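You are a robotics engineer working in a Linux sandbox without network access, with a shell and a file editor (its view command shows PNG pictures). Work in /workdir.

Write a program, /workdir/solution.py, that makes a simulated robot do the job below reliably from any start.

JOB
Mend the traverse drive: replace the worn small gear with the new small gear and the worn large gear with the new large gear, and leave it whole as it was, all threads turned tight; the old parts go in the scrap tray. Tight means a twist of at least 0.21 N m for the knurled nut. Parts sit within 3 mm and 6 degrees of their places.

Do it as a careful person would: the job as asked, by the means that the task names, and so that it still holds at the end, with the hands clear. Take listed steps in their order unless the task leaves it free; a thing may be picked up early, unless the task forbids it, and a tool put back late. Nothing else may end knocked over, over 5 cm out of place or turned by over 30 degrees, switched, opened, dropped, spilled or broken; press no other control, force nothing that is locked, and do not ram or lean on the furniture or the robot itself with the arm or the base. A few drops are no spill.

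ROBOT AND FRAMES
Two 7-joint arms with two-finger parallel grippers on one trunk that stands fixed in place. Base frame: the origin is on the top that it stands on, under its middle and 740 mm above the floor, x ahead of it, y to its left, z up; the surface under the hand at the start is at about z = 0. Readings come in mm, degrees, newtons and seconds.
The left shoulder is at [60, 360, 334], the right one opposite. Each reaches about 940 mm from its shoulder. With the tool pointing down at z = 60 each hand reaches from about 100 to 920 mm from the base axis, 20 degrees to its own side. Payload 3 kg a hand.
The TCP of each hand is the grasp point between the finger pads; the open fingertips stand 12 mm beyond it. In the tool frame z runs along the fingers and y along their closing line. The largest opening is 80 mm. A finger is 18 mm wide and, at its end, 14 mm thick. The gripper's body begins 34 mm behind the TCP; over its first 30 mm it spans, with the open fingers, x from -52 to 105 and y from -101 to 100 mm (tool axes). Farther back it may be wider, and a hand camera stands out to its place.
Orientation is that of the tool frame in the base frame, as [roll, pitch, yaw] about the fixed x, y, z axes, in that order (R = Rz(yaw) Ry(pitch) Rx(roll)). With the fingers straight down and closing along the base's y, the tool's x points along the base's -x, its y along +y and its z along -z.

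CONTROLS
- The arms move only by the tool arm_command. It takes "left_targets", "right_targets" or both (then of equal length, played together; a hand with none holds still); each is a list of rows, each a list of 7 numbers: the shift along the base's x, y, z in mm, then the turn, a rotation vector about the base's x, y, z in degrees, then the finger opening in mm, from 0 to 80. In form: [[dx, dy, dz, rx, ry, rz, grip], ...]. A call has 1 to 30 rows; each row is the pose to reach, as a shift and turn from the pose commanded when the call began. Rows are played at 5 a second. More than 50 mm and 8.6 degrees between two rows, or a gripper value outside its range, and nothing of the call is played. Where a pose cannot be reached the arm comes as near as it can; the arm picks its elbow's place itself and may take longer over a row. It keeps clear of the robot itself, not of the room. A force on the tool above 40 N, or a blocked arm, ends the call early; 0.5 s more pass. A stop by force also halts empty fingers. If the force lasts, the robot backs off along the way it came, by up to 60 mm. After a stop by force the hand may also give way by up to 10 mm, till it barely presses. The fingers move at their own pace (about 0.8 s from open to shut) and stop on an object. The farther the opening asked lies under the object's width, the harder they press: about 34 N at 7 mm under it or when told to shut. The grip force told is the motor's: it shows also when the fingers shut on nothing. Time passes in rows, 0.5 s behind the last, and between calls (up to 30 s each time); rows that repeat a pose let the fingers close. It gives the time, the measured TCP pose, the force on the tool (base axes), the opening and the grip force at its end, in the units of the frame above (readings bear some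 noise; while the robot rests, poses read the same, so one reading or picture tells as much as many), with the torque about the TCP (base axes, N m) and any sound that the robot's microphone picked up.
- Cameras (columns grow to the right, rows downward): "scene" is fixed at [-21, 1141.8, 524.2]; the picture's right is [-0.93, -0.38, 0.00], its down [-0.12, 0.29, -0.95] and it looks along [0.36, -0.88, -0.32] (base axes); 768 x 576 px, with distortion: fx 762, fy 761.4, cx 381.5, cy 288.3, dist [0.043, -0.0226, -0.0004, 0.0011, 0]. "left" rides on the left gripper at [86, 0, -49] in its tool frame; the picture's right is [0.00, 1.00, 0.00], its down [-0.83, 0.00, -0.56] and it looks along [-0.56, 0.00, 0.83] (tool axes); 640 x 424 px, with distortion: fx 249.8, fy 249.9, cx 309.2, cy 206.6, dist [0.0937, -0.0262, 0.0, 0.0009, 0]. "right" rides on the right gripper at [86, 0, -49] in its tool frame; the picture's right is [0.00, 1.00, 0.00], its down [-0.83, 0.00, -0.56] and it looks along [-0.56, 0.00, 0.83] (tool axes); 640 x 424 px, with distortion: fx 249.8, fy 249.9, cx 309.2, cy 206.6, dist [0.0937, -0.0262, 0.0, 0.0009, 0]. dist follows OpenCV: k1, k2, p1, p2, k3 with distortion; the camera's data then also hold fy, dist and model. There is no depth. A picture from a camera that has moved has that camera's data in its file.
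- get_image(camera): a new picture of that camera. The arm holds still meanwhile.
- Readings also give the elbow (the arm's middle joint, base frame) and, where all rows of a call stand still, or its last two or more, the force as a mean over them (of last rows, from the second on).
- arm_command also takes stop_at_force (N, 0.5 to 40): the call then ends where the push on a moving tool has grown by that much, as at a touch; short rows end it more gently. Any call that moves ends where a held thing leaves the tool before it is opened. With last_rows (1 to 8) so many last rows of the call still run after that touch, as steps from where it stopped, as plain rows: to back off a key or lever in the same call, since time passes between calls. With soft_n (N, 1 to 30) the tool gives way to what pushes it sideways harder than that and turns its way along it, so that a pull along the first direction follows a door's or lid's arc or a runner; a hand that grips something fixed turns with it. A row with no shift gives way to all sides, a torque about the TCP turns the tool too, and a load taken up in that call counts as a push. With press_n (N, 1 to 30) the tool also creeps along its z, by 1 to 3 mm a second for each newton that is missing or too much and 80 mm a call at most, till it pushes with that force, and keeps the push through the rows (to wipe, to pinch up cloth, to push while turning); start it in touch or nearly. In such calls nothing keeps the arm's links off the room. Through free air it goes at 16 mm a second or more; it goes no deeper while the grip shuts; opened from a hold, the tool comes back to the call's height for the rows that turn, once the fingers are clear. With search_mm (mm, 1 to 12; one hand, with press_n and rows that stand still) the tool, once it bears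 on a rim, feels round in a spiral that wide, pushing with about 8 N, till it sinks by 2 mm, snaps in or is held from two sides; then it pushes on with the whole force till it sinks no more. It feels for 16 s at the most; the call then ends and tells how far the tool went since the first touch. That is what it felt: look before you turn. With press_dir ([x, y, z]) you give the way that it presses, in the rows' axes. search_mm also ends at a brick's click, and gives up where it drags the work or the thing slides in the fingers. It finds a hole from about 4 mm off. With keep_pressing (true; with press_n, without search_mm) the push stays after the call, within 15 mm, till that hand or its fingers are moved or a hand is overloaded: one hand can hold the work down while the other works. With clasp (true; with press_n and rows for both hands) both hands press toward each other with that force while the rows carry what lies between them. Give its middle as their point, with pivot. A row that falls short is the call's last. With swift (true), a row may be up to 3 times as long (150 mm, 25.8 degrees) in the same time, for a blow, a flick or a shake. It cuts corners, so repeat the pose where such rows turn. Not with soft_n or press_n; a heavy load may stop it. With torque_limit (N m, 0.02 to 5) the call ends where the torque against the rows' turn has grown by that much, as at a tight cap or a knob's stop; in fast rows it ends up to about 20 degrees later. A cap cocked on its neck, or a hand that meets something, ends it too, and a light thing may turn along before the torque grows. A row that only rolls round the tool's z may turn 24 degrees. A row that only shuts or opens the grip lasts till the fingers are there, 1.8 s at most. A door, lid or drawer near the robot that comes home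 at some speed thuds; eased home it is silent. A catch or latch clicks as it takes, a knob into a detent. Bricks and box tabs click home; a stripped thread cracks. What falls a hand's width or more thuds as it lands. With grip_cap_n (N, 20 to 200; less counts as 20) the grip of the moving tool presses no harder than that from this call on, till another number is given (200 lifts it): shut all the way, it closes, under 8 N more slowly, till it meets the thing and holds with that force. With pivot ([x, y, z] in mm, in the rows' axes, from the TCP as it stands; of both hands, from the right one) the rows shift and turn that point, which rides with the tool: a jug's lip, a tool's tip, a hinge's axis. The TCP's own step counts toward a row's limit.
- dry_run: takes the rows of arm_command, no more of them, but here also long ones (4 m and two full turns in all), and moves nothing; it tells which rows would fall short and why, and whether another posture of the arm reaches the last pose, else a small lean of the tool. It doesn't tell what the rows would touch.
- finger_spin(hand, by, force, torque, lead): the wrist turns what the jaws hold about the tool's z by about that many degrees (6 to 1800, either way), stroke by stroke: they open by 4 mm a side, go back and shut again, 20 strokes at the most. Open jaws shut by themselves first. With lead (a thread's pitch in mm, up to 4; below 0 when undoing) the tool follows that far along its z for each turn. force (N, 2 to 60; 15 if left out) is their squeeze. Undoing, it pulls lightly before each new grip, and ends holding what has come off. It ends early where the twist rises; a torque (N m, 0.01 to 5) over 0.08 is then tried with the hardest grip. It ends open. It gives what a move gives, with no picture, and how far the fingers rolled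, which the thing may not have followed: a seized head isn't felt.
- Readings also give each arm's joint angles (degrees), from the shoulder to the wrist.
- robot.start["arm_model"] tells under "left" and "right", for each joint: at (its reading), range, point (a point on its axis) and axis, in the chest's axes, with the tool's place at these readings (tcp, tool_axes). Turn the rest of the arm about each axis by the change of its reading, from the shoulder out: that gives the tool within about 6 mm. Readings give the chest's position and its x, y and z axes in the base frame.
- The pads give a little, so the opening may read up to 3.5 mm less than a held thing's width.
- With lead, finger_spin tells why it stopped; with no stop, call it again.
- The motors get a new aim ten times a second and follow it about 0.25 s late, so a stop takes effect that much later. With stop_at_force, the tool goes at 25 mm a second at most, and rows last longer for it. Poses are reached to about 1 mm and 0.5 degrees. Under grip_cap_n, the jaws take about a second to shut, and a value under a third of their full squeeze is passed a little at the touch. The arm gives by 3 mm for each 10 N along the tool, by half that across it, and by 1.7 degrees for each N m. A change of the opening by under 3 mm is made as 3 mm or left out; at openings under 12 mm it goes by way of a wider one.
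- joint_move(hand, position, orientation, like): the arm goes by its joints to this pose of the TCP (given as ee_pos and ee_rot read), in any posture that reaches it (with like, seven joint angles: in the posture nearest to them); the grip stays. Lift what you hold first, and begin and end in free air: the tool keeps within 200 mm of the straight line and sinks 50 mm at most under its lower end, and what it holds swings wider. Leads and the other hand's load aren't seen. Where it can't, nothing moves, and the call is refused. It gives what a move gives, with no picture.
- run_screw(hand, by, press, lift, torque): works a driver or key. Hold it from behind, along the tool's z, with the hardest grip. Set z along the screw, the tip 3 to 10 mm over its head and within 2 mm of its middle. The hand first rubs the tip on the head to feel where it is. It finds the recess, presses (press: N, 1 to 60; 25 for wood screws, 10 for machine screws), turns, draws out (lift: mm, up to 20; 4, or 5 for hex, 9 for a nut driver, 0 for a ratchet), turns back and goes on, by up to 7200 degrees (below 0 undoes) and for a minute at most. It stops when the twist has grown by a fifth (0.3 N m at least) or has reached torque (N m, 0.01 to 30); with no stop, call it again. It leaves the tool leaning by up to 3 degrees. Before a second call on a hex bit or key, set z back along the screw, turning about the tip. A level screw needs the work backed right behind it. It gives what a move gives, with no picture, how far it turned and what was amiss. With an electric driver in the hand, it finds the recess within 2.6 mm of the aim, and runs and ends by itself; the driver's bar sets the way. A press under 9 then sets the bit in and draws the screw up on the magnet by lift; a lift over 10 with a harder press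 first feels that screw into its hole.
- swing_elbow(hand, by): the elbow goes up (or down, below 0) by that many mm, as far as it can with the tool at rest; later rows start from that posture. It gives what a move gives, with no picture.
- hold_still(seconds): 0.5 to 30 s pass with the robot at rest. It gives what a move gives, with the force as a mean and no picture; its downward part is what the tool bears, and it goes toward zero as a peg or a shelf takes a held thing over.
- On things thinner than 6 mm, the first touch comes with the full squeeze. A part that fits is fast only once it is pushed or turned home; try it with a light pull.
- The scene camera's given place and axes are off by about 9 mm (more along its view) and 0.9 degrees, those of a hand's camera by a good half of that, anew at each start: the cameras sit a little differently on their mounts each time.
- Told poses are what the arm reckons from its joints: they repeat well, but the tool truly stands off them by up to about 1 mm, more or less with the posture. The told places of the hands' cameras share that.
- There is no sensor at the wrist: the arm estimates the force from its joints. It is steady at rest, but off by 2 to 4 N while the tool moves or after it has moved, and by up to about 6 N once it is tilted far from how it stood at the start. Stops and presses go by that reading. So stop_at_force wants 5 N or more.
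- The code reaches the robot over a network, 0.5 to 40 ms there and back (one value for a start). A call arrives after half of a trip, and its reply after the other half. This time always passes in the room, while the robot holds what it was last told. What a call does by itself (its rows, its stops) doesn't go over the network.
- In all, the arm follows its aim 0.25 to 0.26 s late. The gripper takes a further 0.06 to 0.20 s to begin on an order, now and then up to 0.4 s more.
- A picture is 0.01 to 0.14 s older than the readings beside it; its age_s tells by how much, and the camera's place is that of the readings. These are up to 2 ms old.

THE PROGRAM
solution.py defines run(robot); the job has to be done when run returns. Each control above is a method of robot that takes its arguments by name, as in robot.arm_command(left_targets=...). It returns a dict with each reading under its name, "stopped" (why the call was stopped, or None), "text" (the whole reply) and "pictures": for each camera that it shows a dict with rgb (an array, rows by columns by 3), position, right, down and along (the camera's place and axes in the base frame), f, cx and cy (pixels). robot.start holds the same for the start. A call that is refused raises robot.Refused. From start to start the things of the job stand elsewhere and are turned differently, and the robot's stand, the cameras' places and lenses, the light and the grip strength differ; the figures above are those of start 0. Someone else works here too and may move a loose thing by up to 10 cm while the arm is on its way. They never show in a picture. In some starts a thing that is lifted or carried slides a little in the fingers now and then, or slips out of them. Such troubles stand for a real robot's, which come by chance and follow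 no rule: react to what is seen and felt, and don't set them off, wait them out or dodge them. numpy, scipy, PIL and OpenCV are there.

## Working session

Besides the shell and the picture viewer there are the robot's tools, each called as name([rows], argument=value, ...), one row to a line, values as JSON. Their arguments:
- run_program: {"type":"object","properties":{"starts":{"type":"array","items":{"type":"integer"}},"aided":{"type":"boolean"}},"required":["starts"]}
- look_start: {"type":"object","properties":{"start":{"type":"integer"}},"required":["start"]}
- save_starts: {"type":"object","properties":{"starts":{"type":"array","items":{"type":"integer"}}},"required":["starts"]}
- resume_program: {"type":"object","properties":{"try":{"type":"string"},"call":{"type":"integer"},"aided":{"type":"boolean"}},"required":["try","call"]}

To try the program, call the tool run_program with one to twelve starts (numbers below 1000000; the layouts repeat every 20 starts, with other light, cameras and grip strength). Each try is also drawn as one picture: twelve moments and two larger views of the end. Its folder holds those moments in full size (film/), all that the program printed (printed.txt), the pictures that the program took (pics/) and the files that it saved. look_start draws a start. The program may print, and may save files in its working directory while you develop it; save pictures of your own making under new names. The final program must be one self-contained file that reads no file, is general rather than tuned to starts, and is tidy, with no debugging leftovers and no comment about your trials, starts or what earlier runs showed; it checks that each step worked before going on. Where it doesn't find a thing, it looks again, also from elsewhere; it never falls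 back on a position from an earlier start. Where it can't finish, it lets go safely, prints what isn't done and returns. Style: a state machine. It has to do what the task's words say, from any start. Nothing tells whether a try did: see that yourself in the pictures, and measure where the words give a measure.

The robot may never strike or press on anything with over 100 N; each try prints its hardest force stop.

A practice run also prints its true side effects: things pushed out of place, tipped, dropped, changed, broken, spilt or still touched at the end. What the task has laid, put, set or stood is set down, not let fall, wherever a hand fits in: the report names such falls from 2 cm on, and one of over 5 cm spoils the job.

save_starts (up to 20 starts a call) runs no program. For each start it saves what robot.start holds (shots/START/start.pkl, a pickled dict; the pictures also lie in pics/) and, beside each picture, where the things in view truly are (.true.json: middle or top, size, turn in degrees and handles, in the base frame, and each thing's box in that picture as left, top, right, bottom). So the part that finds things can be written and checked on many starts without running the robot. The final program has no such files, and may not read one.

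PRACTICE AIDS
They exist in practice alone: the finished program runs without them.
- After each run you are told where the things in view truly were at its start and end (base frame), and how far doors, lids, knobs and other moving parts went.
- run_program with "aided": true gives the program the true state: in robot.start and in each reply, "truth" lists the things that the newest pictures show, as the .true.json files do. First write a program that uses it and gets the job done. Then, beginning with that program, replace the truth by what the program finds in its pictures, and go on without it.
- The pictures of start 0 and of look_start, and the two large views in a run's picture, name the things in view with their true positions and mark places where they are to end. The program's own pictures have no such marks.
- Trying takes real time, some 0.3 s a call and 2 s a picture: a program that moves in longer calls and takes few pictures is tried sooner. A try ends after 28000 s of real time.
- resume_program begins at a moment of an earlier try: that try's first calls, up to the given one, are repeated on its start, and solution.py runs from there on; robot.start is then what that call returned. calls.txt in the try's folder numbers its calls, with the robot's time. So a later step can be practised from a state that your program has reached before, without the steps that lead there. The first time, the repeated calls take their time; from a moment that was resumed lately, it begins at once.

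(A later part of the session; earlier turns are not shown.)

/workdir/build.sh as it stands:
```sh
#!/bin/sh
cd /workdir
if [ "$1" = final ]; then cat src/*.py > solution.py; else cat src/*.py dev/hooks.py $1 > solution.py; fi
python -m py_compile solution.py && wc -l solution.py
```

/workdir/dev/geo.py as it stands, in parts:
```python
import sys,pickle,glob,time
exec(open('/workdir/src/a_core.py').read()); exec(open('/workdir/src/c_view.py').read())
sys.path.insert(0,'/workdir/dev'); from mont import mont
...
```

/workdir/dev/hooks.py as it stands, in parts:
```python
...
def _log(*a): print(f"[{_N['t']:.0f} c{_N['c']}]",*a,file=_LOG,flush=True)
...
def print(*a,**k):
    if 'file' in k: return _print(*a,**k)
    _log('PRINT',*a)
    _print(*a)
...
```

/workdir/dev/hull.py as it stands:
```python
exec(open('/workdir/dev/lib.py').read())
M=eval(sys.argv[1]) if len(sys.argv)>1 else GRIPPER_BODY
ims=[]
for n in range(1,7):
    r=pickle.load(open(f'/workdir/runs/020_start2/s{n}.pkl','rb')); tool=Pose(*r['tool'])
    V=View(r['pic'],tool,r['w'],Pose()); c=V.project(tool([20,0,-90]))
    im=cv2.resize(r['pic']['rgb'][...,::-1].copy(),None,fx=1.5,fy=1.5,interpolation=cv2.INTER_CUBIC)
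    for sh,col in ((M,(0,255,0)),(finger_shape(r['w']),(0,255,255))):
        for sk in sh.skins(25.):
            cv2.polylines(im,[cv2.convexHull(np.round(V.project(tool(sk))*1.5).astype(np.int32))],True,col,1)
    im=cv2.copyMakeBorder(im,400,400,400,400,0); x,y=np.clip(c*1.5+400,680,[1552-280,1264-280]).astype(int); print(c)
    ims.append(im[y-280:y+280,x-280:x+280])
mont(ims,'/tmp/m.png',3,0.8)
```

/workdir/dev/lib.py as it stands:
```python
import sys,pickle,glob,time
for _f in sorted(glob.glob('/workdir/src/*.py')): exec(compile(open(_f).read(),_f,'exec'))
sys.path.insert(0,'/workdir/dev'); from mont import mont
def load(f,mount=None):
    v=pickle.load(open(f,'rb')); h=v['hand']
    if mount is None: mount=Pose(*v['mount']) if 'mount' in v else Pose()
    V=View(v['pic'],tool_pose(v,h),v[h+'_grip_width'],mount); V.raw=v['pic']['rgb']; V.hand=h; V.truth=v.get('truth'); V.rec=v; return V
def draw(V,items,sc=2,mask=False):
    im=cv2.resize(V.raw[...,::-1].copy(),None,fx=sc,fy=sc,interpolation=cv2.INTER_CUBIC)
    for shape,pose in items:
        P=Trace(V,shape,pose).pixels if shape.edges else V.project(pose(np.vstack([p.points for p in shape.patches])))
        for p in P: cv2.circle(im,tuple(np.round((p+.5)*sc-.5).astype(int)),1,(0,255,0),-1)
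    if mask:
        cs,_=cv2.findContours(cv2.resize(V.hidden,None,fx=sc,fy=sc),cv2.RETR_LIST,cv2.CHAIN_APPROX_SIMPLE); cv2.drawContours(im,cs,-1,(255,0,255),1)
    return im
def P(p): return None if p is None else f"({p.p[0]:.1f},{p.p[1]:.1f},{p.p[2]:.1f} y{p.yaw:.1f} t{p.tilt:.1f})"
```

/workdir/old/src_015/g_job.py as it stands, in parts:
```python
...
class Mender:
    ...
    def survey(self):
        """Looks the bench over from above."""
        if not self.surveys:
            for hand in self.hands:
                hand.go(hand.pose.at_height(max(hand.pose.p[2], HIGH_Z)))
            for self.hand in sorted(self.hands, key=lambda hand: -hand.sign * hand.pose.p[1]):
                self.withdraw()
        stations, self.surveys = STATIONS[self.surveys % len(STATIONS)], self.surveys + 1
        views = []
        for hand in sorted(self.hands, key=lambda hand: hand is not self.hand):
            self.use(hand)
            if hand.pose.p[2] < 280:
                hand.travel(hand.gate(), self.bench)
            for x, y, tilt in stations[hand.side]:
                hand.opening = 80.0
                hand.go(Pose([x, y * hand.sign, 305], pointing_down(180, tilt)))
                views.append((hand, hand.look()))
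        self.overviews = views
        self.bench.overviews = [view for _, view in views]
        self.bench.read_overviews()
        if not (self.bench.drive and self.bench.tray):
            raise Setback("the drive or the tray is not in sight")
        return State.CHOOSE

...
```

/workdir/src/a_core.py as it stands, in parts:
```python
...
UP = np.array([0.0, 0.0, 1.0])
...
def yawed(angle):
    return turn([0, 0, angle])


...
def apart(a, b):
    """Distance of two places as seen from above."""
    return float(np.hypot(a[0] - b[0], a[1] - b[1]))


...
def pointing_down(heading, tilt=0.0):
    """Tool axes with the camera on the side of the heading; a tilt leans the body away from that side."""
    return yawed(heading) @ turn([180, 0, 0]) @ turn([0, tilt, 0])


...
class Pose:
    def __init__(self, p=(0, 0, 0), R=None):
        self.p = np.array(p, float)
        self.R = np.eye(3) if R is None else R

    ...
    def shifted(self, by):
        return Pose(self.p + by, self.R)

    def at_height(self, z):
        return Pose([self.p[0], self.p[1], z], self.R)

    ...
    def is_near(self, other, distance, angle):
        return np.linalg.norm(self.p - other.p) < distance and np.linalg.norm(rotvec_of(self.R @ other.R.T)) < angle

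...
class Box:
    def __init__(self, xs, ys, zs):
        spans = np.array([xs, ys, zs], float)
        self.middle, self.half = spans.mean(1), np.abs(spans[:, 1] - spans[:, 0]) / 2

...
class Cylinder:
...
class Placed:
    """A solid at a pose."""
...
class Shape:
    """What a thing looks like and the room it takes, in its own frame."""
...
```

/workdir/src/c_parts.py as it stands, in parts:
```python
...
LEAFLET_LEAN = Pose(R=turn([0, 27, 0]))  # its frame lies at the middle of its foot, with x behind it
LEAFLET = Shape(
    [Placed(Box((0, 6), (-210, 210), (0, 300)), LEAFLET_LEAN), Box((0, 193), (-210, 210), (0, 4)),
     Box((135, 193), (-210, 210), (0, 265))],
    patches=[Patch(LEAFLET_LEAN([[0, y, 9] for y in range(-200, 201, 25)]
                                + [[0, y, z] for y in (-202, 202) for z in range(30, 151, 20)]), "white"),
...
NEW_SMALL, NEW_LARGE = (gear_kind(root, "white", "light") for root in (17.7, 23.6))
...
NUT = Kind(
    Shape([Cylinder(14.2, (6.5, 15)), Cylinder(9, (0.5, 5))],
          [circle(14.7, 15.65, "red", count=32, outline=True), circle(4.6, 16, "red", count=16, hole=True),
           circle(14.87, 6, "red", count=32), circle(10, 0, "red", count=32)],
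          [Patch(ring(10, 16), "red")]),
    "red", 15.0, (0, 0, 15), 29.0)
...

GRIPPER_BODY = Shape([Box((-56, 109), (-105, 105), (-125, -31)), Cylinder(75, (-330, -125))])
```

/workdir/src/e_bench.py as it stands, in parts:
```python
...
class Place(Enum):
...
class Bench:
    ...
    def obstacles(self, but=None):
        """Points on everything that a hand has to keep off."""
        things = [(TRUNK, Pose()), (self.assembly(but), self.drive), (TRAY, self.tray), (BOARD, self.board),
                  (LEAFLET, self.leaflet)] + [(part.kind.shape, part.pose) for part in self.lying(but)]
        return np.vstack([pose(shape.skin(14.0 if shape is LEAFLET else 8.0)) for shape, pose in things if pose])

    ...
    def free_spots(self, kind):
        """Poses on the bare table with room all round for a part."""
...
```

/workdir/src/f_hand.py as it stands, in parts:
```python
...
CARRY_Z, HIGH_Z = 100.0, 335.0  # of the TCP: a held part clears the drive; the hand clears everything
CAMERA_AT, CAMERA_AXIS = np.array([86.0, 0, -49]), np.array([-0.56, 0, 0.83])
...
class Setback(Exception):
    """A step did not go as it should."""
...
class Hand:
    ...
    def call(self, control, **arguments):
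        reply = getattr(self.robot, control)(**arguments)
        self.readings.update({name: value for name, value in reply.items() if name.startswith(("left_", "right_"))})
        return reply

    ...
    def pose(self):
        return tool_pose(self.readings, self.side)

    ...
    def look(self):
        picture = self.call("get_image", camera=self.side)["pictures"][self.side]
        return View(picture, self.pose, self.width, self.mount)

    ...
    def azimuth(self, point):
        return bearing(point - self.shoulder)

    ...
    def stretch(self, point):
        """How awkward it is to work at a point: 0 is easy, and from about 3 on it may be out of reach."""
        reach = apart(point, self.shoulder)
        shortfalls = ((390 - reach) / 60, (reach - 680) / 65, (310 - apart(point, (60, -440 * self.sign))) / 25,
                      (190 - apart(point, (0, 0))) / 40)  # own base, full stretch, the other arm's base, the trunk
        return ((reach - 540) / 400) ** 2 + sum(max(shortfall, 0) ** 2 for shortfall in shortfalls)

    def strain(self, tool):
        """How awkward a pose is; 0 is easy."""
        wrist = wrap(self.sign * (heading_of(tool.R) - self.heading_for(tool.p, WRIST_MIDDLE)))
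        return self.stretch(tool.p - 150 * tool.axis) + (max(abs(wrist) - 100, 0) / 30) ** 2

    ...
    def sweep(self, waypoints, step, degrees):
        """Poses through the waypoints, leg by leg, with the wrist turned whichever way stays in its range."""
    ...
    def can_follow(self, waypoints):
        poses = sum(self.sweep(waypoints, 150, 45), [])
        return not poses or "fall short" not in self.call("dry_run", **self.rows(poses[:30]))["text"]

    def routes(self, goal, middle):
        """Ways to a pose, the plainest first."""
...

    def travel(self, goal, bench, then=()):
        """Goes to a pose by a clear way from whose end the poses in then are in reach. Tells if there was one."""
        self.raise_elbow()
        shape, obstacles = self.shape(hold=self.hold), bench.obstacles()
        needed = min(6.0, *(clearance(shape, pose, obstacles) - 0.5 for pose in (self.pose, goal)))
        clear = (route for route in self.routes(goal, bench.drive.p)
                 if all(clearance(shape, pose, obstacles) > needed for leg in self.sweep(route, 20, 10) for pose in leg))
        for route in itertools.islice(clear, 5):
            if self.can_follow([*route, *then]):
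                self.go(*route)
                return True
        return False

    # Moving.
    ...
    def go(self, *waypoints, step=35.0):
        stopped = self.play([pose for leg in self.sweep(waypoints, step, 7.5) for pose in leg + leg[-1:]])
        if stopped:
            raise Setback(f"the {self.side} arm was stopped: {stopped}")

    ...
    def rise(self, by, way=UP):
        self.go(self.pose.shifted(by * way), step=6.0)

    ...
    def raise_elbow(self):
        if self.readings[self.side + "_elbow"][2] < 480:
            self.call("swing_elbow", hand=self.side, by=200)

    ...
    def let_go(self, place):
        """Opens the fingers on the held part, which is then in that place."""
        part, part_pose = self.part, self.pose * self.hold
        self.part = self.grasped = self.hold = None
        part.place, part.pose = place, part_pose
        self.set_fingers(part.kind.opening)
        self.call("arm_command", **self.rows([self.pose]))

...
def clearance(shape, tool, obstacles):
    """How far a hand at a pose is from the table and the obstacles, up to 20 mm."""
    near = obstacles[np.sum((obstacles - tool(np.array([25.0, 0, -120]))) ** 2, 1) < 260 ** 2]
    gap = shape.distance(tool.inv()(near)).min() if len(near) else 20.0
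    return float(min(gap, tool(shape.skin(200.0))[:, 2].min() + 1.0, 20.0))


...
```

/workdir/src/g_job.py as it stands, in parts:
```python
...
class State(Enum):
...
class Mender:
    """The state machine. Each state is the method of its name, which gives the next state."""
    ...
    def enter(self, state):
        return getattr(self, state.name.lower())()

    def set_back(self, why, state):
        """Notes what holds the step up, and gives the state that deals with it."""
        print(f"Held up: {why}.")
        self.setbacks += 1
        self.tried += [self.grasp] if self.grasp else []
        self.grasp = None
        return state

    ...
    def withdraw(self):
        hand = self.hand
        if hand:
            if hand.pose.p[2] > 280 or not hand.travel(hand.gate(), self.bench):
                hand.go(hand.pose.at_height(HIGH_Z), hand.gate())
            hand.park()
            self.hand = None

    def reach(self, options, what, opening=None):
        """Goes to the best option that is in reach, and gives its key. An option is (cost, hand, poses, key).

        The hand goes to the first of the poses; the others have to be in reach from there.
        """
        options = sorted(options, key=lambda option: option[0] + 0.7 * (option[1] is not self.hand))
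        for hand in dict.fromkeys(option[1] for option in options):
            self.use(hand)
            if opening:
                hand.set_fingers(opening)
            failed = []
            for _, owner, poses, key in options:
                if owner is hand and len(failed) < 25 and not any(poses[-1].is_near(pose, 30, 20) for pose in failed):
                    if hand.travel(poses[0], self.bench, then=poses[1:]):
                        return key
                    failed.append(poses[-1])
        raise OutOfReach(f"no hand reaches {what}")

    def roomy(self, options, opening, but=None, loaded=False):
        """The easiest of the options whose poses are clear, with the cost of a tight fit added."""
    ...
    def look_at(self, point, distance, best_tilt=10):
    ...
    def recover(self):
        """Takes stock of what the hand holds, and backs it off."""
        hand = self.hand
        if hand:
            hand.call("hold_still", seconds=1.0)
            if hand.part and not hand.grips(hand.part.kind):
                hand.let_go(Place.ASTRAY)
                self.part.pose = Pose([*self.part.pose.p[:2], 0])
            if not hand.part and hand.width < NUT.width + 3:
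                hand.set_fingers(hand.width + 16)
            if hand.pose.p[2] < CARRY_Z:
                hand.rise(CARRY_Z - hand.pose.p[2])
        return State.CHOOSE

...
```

run_program(starts=[0], aided=true)

```text
start 0: the program ran to its end; ended at 28 s after 21 calls; force stops 0; side effects: none; picture: runs/021_start0/film.png
truly, at the start (base frame, mm): brass pinion middle [270.0, 116.0, 30.0], turned -90.0 degrees; small gear middle [376.0, 230.0, 12.0], turned 133.0 degrees; large gear middle [364.0, 324.0, 24.0], turned 175.0 degrees; shaft bridge middle [270.0, 70.0, 57.0], turned -90.0 degrees; knurled nut middle [270.0, 164.0, 59.0], turned -90.0 degrees; knurled nut middle [270.0, -24.0, 59.0], turned -90.0 degrees; worn small gear middle [270.0, 82.0, 30.0], turned -90.0 degrees; worn large gear middle [270.0, 35.0, 30.0], turned -90.0 degrees; leaflet middle [619.0, -70.0, 133.0], turned -105.0 degrees; spares board middle [280.0, 330.0, 12.0], turned -103.0 degrees
truly, at the end (base frame, mm): brass pinion middle [270.0, 116.0, 30.0], turned -90.0 degrees; small gear middle [376.0, 230.0, 12.0], turned 133.0 degrees; large gear middle [364.0, 324.0, 24.0], turned 175.0 degrees; shaft bridge middle [270.0, 70.0, 57.0], turned -90.0 degrees; knurled nut middle [270.0, 164.0, 59.0], turned -90.0 degrees; knurled nut middle [270.0, -24.0, 59.0], turned -90.0 degrees; worn small gear middle [270.0, 82.0, 30.0], turned -90.0 degrees; worn large gear middle [270.0, 35.0, 30.0], turned -90.0 degrees; dished disc middle [320.0, -997.0, 25.0], turned -90.0 degrees
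```

```bash
cd /workdir && sed -i 's/020_start2/021_start0/' dev/hull.py && python dev/hull.py
```

```text
[327.48294558 287.4123877 ]
[317.488592   293.77664385]
[296.15639779 297.99148027]
[278.36371168 293.35636255]
[163.12707037 170.85964043]
[173.75309874 227.4344226 ]
```

View /tmp/m.png

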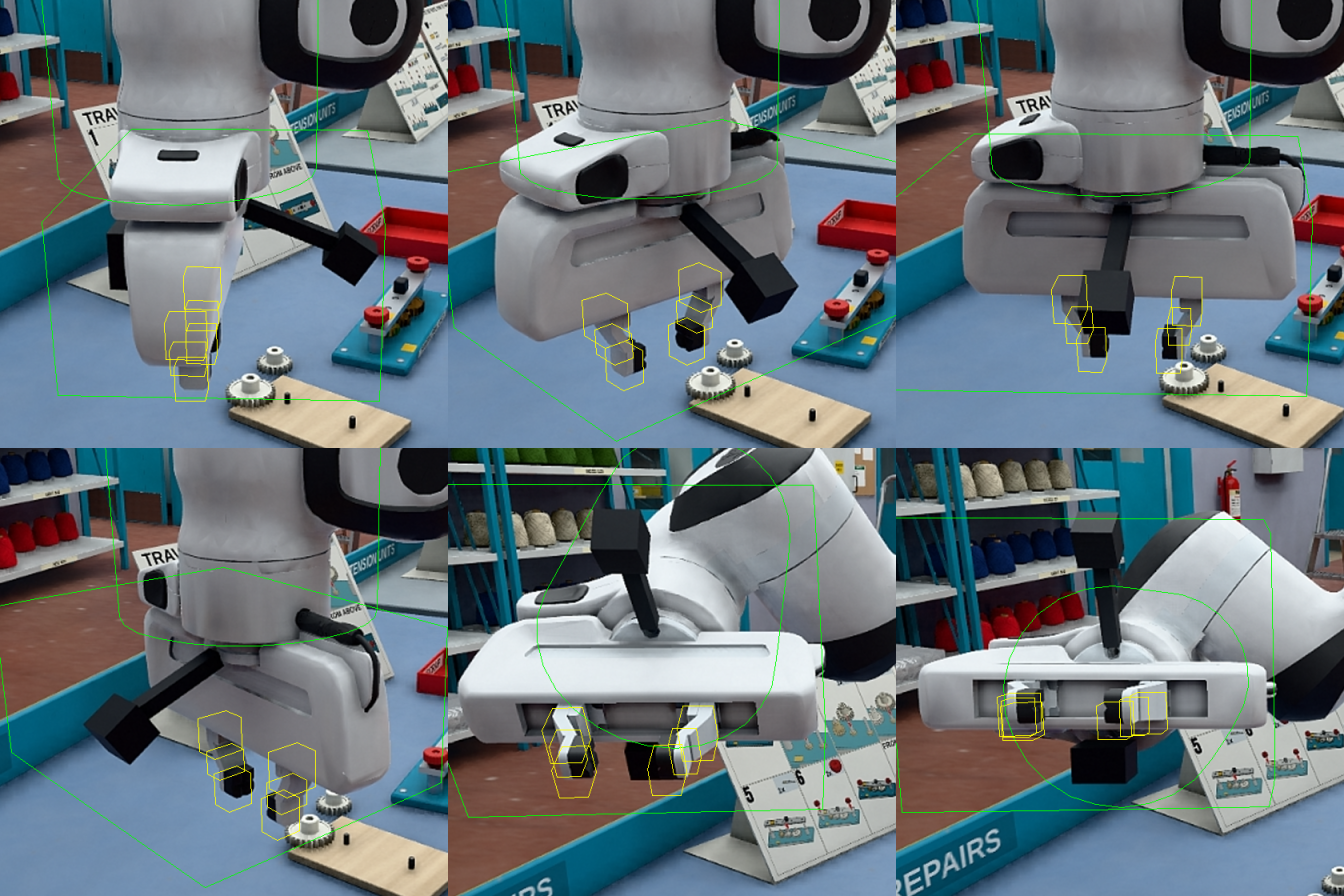

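```bash
cd /workdir && sed -i 's/V=View(r\[.pic.\],tool,r\[.w.\],Pose())/V=View(r["pic"],tool,r["w"],Pose(R=turn([-0.75,-0.1,0])))/' dev/hull.py && python dev/hull.py "Shape([Box((-34,34),(-107,107),(-165,-35)),Box((-54,-30),(-26,26),(-105,-42)),Box((70,108),(-19,19),(-80,-35)),Box((30,90),(-8,8),(-118,-58)),Cylinder(70,(-330,-110))])"
```

```text
[328.81342888 277.4449392 ]
[318.82810206 283.80867369]
[297.5103199  288.02065989]
[279.71867789 283.38490287]
[164.08384572 160.6391362 ]
[174.93767248 217.39138182]
```

View /tmp/m.png

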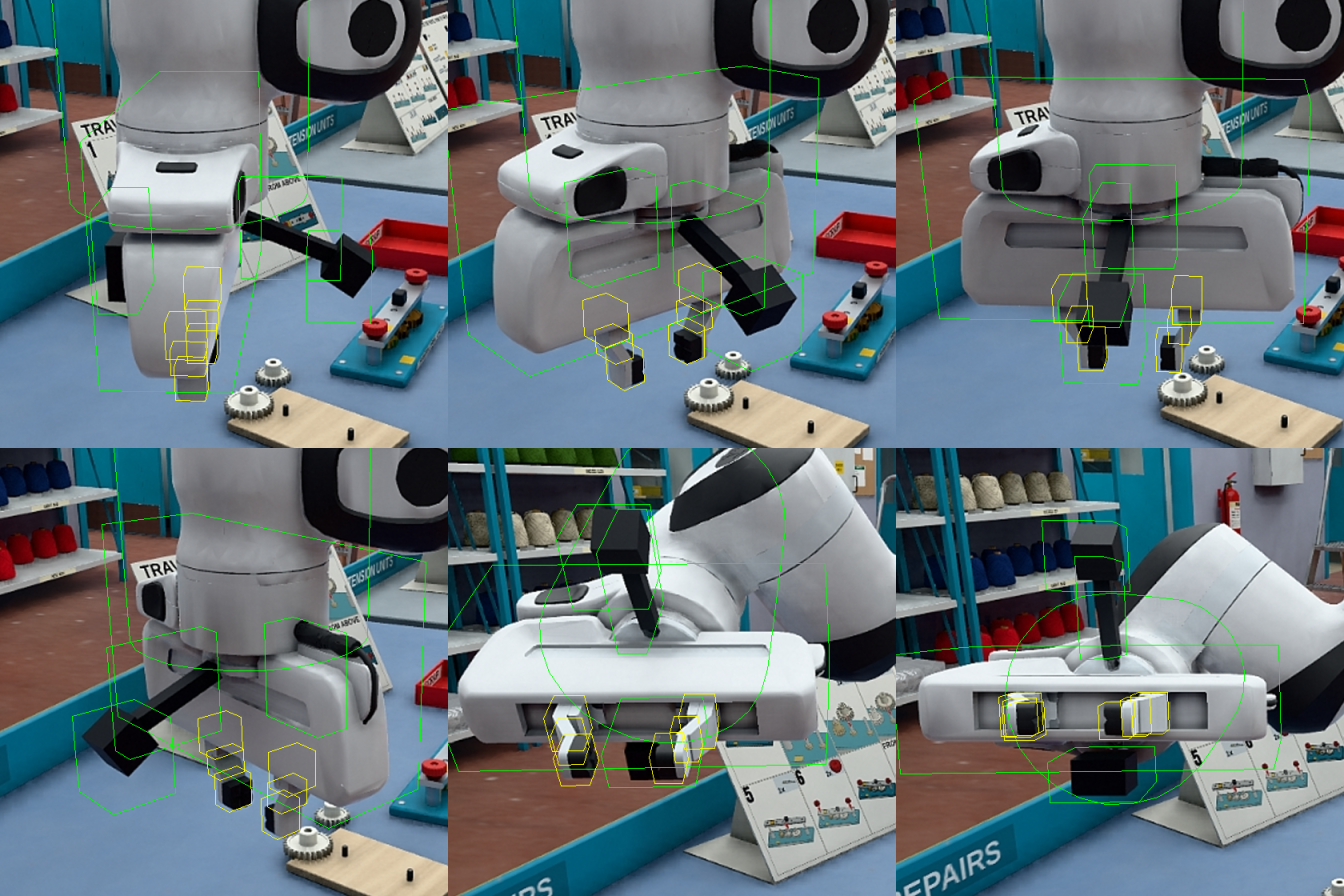

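```bash
cd /workdir && cat > dev/bencherr.py <<'E'
exec(open('/workdir/dev/lib.py').read())
import re
for d in sorted(glob.glob(f'/workdir/runs/{sys.argv[1]}_*')):
    T={}
    for f in sorted(glob.glob(d+'/v0[01]*.pkl')):
        for t in pickle.load(open(f,'rb'))['truth'] or []:
            if 'centre' in t: T.setdefault(t['name'],t)
    l=[l for l in open(d+'/log.txt') if ' bench ' in l][2].split('bench ')[1]
    ps=[None if m=='None' else [float(v) for v in re.findall(r'-?[\d.]+',m)] for m in re.findall(r'None|\([^)]*\)',l)[:6]]
    out=[]
    for p,n,off in zip(ps[1:],('scrap tray','spares board','leaflet','small gear','large gear'),(0,0,96.5,0,0)):
        if p is None or n not in T: out.append(n[:7]+' -'); continue
        c=np.array(p[:3])+yawed(p[3])@[off,0,0]; e=c[:2]-T[n]['centre'][:2]
        out.append(f"{n[:7]} {e.round().tolist()} "+(f"z{p[2]+12-T[n]['centre'][2]:.0f}" if 'gear' in n else f"{(p[3]-T[n]['yaw']+45)%90-45:.0f}"))
    print(d[-7:],*out,sep=' | ')
E
python dev/bencherr.py 018
```

```text
start45 | scrap t [0.0, 0.0] 0 | spares  [0.0, -0.0] -0 | leaflet [2.0, -1.0] 0 | small g [3.0, -3.0] z11 | large g [2.0, -5.0] z8
start53 | scrap t [0.0, -0.0] 0 | spares  [-0.0, -2.0] 0 | leaflet [2.0, 5.0] -2 | small g [-0.0, -14.0] z14 | large g [-4.0, -16.0] z16
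start54 | scrap t [-0.0, -1.0] 0 | spares  [-0.0, -1.0] 0 | leaflet [0.0, -1.0] -1 | small g [-2.0, -8.0] z5 | large g [-1.0, -6.0] z14
start57 | scrap t [2.0, -0.0] 0 | spares  [0.0, -1.0] 0 | leaflet [3.0, 2.0] -2 | small g [7.0, 14.0] z17 | large g [4.0, 3.0] z10
start59 | scrap t [0.0, 0.0] 0 | spares  [-0.0, -1.0] 0 | leaflet [6.0, -2.0] -1 | small g [1.0, -0.0] z4 | large g [0.0, -2.0] z3
start63 | scrap t [-0.0, -1.0] -0 | spares  [-0.0, -1.0] -0 | leaflet [-0.0, -2.0] 0 | small g [9.0, 4.0] z15 | large g [1.0, 0.0] z6
start66 | scrap t [-0.0, -1.0] 0 | spares  [0.0, -1.0] 0 | leaflet [1.0, -0.0] -2 | small g [2.0, 1.0] z8 | large g [-4.0, -2.0] z12
start68 | scrap t [-0.0, -1.0] 0 | spares  [-1.0, 0.0] -1 | leaflet [0.0, -4.0] 1 | small g [2.0, 3.0] z6 | large g [-0.0, -1.0] z3
start69 | scrap t [0.0, -0.0] -0 | spares  [0.0, -0.0] -0 | leaflet [1.0, 1.0] 0 | small g [2.0, -1.0] z5 | large g [-0.0, -1.0] z3
start70 | scrap t [1.0, -0.0] 0 | spares  [-0.0, -1.0] 0 | leaflet [0.0, -3.0] 1 | small g [0.0, -1.0] z6 | large g [9.0, 10.0] z14
start71 | scrap t [-0.0, -0.0] 0 | spares  [1.0, -2.0] -0 | leaflet [-2.0, 1.0] -1 | small g [0.0, 2.0] z-3 | large g [1.0, -6.0] z6
start75 | scrap t [1.0, 1.0] 0 | spares  [0.0, -5.0] 0 | leaflet [4.0, -1.0] 2 | small g [1.0, -11.0] z10 | large g [4.0, -7.0] z7
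```

```bash
cd /workdir && cp -r src old/src_018 && python - <<'E'
import re
def sub(f,a,b):
    s=open('src/'+f).read(); assert s.count(a)==1,(f,a,s.count(a)); open('src/'+f,'w').write(s.replace(a,b))
sub('a_core.py','''    def __init__(self, xs, ys, zs):
        spans = np.array([xs, ys, zs], float)
        self.middle, self.half = spans.mean(1), np.abs(spans[:, 1] - spans[:, 0]) / 2''','''    def __init__(self, xs, ys, zs, margin=0.0):
        spans = np.array([xs, ys, zs], float)
        self.middle, self.half = spans.mean(1), np.abs(spans[:, 1] - spans[:, 0]) / 2 + margin''')
sub('c_parts.py','''LEAFLET = Shape(
    [Placed(Box((0, 6), (-210, 210), (0, 300)), LEAFLET_LEAN), Box((0, 193), (-210, 210), (0, 4)),
     Box((135, 193), (-210, 210), (0, 265))],
''','''

def leaflet_solids(margin):
    return [Placed(Box((0, 6), (-210, 210), (0, 300), margin), LEAFLET_LEAN), Box((0, 193), (-210, 210), (0, 4)),
            Box((135, 193), (-210, 210), (0, 265), margin)]


LEAFLET_ROOM = Shape(leaflet_solids(12))
LEAFLET = Shape(
    leaflet_solids(0),
''')
sub('c_parts.py','''GRIPPER_BODY = Shape([Box((-56, 109), (-105, 105), (-125, -31)), Cylinder(75, (-330, -125))])''',
'''GRIPPER_BODY = Shape([  # the hand, the box on its back, the camera, its stalk and the wrist
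    Box((-34, 34), (-107, 107), (-165, -34)), Box((-55, -30), (-28, 28), (-105, -41)),
    Box((68, 109), (-21, 21), (-82, -33)), Box((30, 90), (-10, 10), (-118, -56)), Cylinder(72, (-330, -115))])''')
sub('e_bench.py','''(LEAFLET, self.leaflet)] + [(part''','''(LEAFLET_ROOM, self.leaflet)] + [(part''')
sub('e_bench.py','''14.0 if shape is LEAFLET else''','''14.0 if shape is LEAFLET_ROOM else''')
sub('f_hand.py','''    def travel(self, goal, bench, then=()):
        """Goes to a pose by a clear way from whose end the poses in then are in reach. Tells if there was one."""
        self.raise_elbow()
        shape, obstacles = self.shape(hold=self.hold), bench.obstacles()
        needed = min(6.0, *(clearance(shape, pose, obstacles) - 0.5 for pose in (self.pose, goal)))
        clear = (route for route in self.routes(goal, bench.drive.p)
                 if all(clearance(shape, pose, obstacles) > needed for leg in self.sweep(route, 20, 10) for pose in leg))
        for route in itertools.islice(clear, 5):
            if self.can_follow([*route, *then]):
                self.go(*route)
                return True
        return False
''','''    def take_route(self, routes, bench, then=()):
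        """Goes by the first route that is clear and in reach, as the poses in then are. Tells if there was one."""
        shape, obstacles = self.shape(hold=self.hold), bench.obstacles()

        def is_clear(route):
            needed = min(8.0, *(clearance(shape, pose, obstacles) - 0.5 for pose in (self.pose, route[-1])))
            return all(clearance(shape, pose, obstacles) > needed for leg in self.sweep(route, 15, 6) for pose in leg)

        for route in itertools.islice(filter(is_clear, routes), 5):
            if self.can_follow([*route, *then]):
                self.go(*route)
                return True
        return False

    def travel(self, goal, bench, then=()):
        return self.take_route(self.routes(goal, bench.drive.p), bench, then)

    def outward(self, point):
        """The level way from the arm's base to a point."""
        return yawed(self.azimuth(point))[:, 0]

    def back_off(self, bench):
        """Lifts the hand clear: straight up if the arm can, else by a way round its own base."""
        now, out = self.pose, self.outward(self.pose.p)
        top = now.at_height(max(now.p[2], CARRY_Z))
        ways = (-now.axis, out, out + np.cross(UP, out), out - np.cross(UP, out))
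        if self.can_follow([top, top.shifted(20 * UP)]):
            self.go(top, step=6.0)
        elif not self.take_route(([now.shifted(50 * way), top.shifted(70 * way)] for way in ways), bench):
            self.call("swing_elbow", hand=self.side, by=200)
''')
sub('g_job.py','''            failed = []
            for _, owner, poses, key in options:
                if owner is hand and len(failed) < 25 and not any(poses[-1].is_near(pose, 30, 20) for pose in failed):
                    if hand.travel(poses[0], self.bench, then=poses[1:]):
                        return key
                    failed.append(poses[-1])
''','''            hand.raise_elbow()
            for spare in (8, 0):  # how much lower and nearer its own base the arm could still go
                failed = []
                for _, owner, poses, key in options:
                    end = poses[-1].shifted(-spare * (hand.outward(poses[-1].p) + UP))
                    if owner is hand and len(failed) < 20 and not any(end.is_near(pose, 30, 20) for pose in failed):
                        if hand.travel(poses[0], self.bench, then=[*poses[1:], end]):
                            return key
                        failed.append(end)
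''')
sub('g_job.py','''            if hand.pose.p[2] < CARRY_Z:
                hand.rise(CARRY_Z - hand.pose.p[2])
''','''            if hand.pose.p[2] < 280:
                hand.back_off(self.bench)
''')
E
cat > dev/x_droplab.py <<'E'

def run(robot):
    import random
    m=Mender(robot); b=m.bench
    rnd=random.Random(int(abs(sum(robot.start['left_ee_pos'])+sum(robot.start['right_ee_pos']))*10)+int(robot.start['pictures']['left']['rgb'].sum()))
    def until(cond):
        state=State.CHOOSE if m.surveys else State.SURVEY
        while not cond():
            if m.setbacks>4: raise Setback('lab')
            try: state=m.enter(state)
            except Setback as t: state=m.set_back(t,State.RECOVER)
    T=_N['truth']
    NAME={'new small gear':'small gear','new large gear':'large gear','bridge':'shaft bridge'}
    for part in (*b.nuts,b.bridge,*b.worn,*b.new):
        m.steps=[(part,Place.SCRAPPED if part not in b.new else Place.MOUNTED)]; m.setbacks=0; m.tried=[]
        try:
            until(lambda: part.place is Place.HELD)
            h=m.hand; h.go(h.pose.at_height(130))
            over=rnd.random()<0.3 and (part not in b.nuts)
            tilt=0 if over and rnd.random()<0.6 else rnd.choice([50,70,90,100,110])
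            spots=b.free_spots(NEW_LARGE); rnd.shuffle(spots)
            if over: spots=[b.drive*Pose([rnd.uniform(-35,35),rnd.uniform(-110,110),0]) for _ in range(20)]
            opts=[]
            for k,s in enumerate(spots[:60]):
                for hd in range(0,360,30):
                    tool=Pose([*s.p[:2],125 if over else rnd.uniform(95,130)],pointing_down(hd,tilt))
                    opts.append((h.strain(tool)+max(x.stretch(s.p) for x in m.hands)/2+rnd.random()/2,h,[tool],None))
            m.reach(m.roomy(opts,60,loaded=True),'drop')
            at=h.pose.p.copy(); h.let_go(Place.ASTRAY); part.pose=None; h.call('hold_still',seconds=2.0)
            h.go(h.pose.at_height(200)); v=m.look_at(at*[1,1,0],330)
            name=NAME.get(part.name,'knurled nut' if part.kind is NUT else part.name)
            c=[t for t in _N['last']['truth'] if t['name']==name and 'centre' in t]
            t=min(c,key=lambda t:apart(t['centre'],at)); p=np.array(t['centre'])
            _log('DROP',part.name,'tilt',tilt,'over',over,'->',t['centre'],t['tilt'],t['size'],'moved %.0f'%apart(p,at))
            part.pose=Pose([*p[:2],max(p[2]-12,0)],yawed(t['yaw']+90)); first=_N['v']; done=[]
            for k in range(4):
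                opts=[]
                for hd,tl in itertools.product(range(0,360,30),(10,30,50,65)):
                    axes=pointing_down(hd,tl); tool=Pose(p+[rnd.uniform(-15,15),rnd.uniform(-15,15),0]-axes@(CAMERA_AT+170*CAMERA_AXIS),axes)
                    ray=axes@CAMERA_AXIS
                    opts.append((m.hand.strain(tool)+abs(tl-10)/60+sum(max(ray@r-0.75,0)*12 for r,_ in done),m.hand,[tool],ray))
                ray=m.reach(m.roomy(opts,60),'look',opening=60); done.append((ray,m.hand.look().no))
            _log('VIEWS',part.name,first,[n for _,n in done])
        except (Setback,ValueError,robot.Refused) as e:
            _log('LABFAIL',part.name,e)
            if part.place is Place.MOUNTED: continue
            if m.hand and m.hand.part: m.hand.let_go(Place.ASTRAY)
    m.withdraw()
E
./build.sh dev/x_droplab.py
```

```text
1717 solution.py
```

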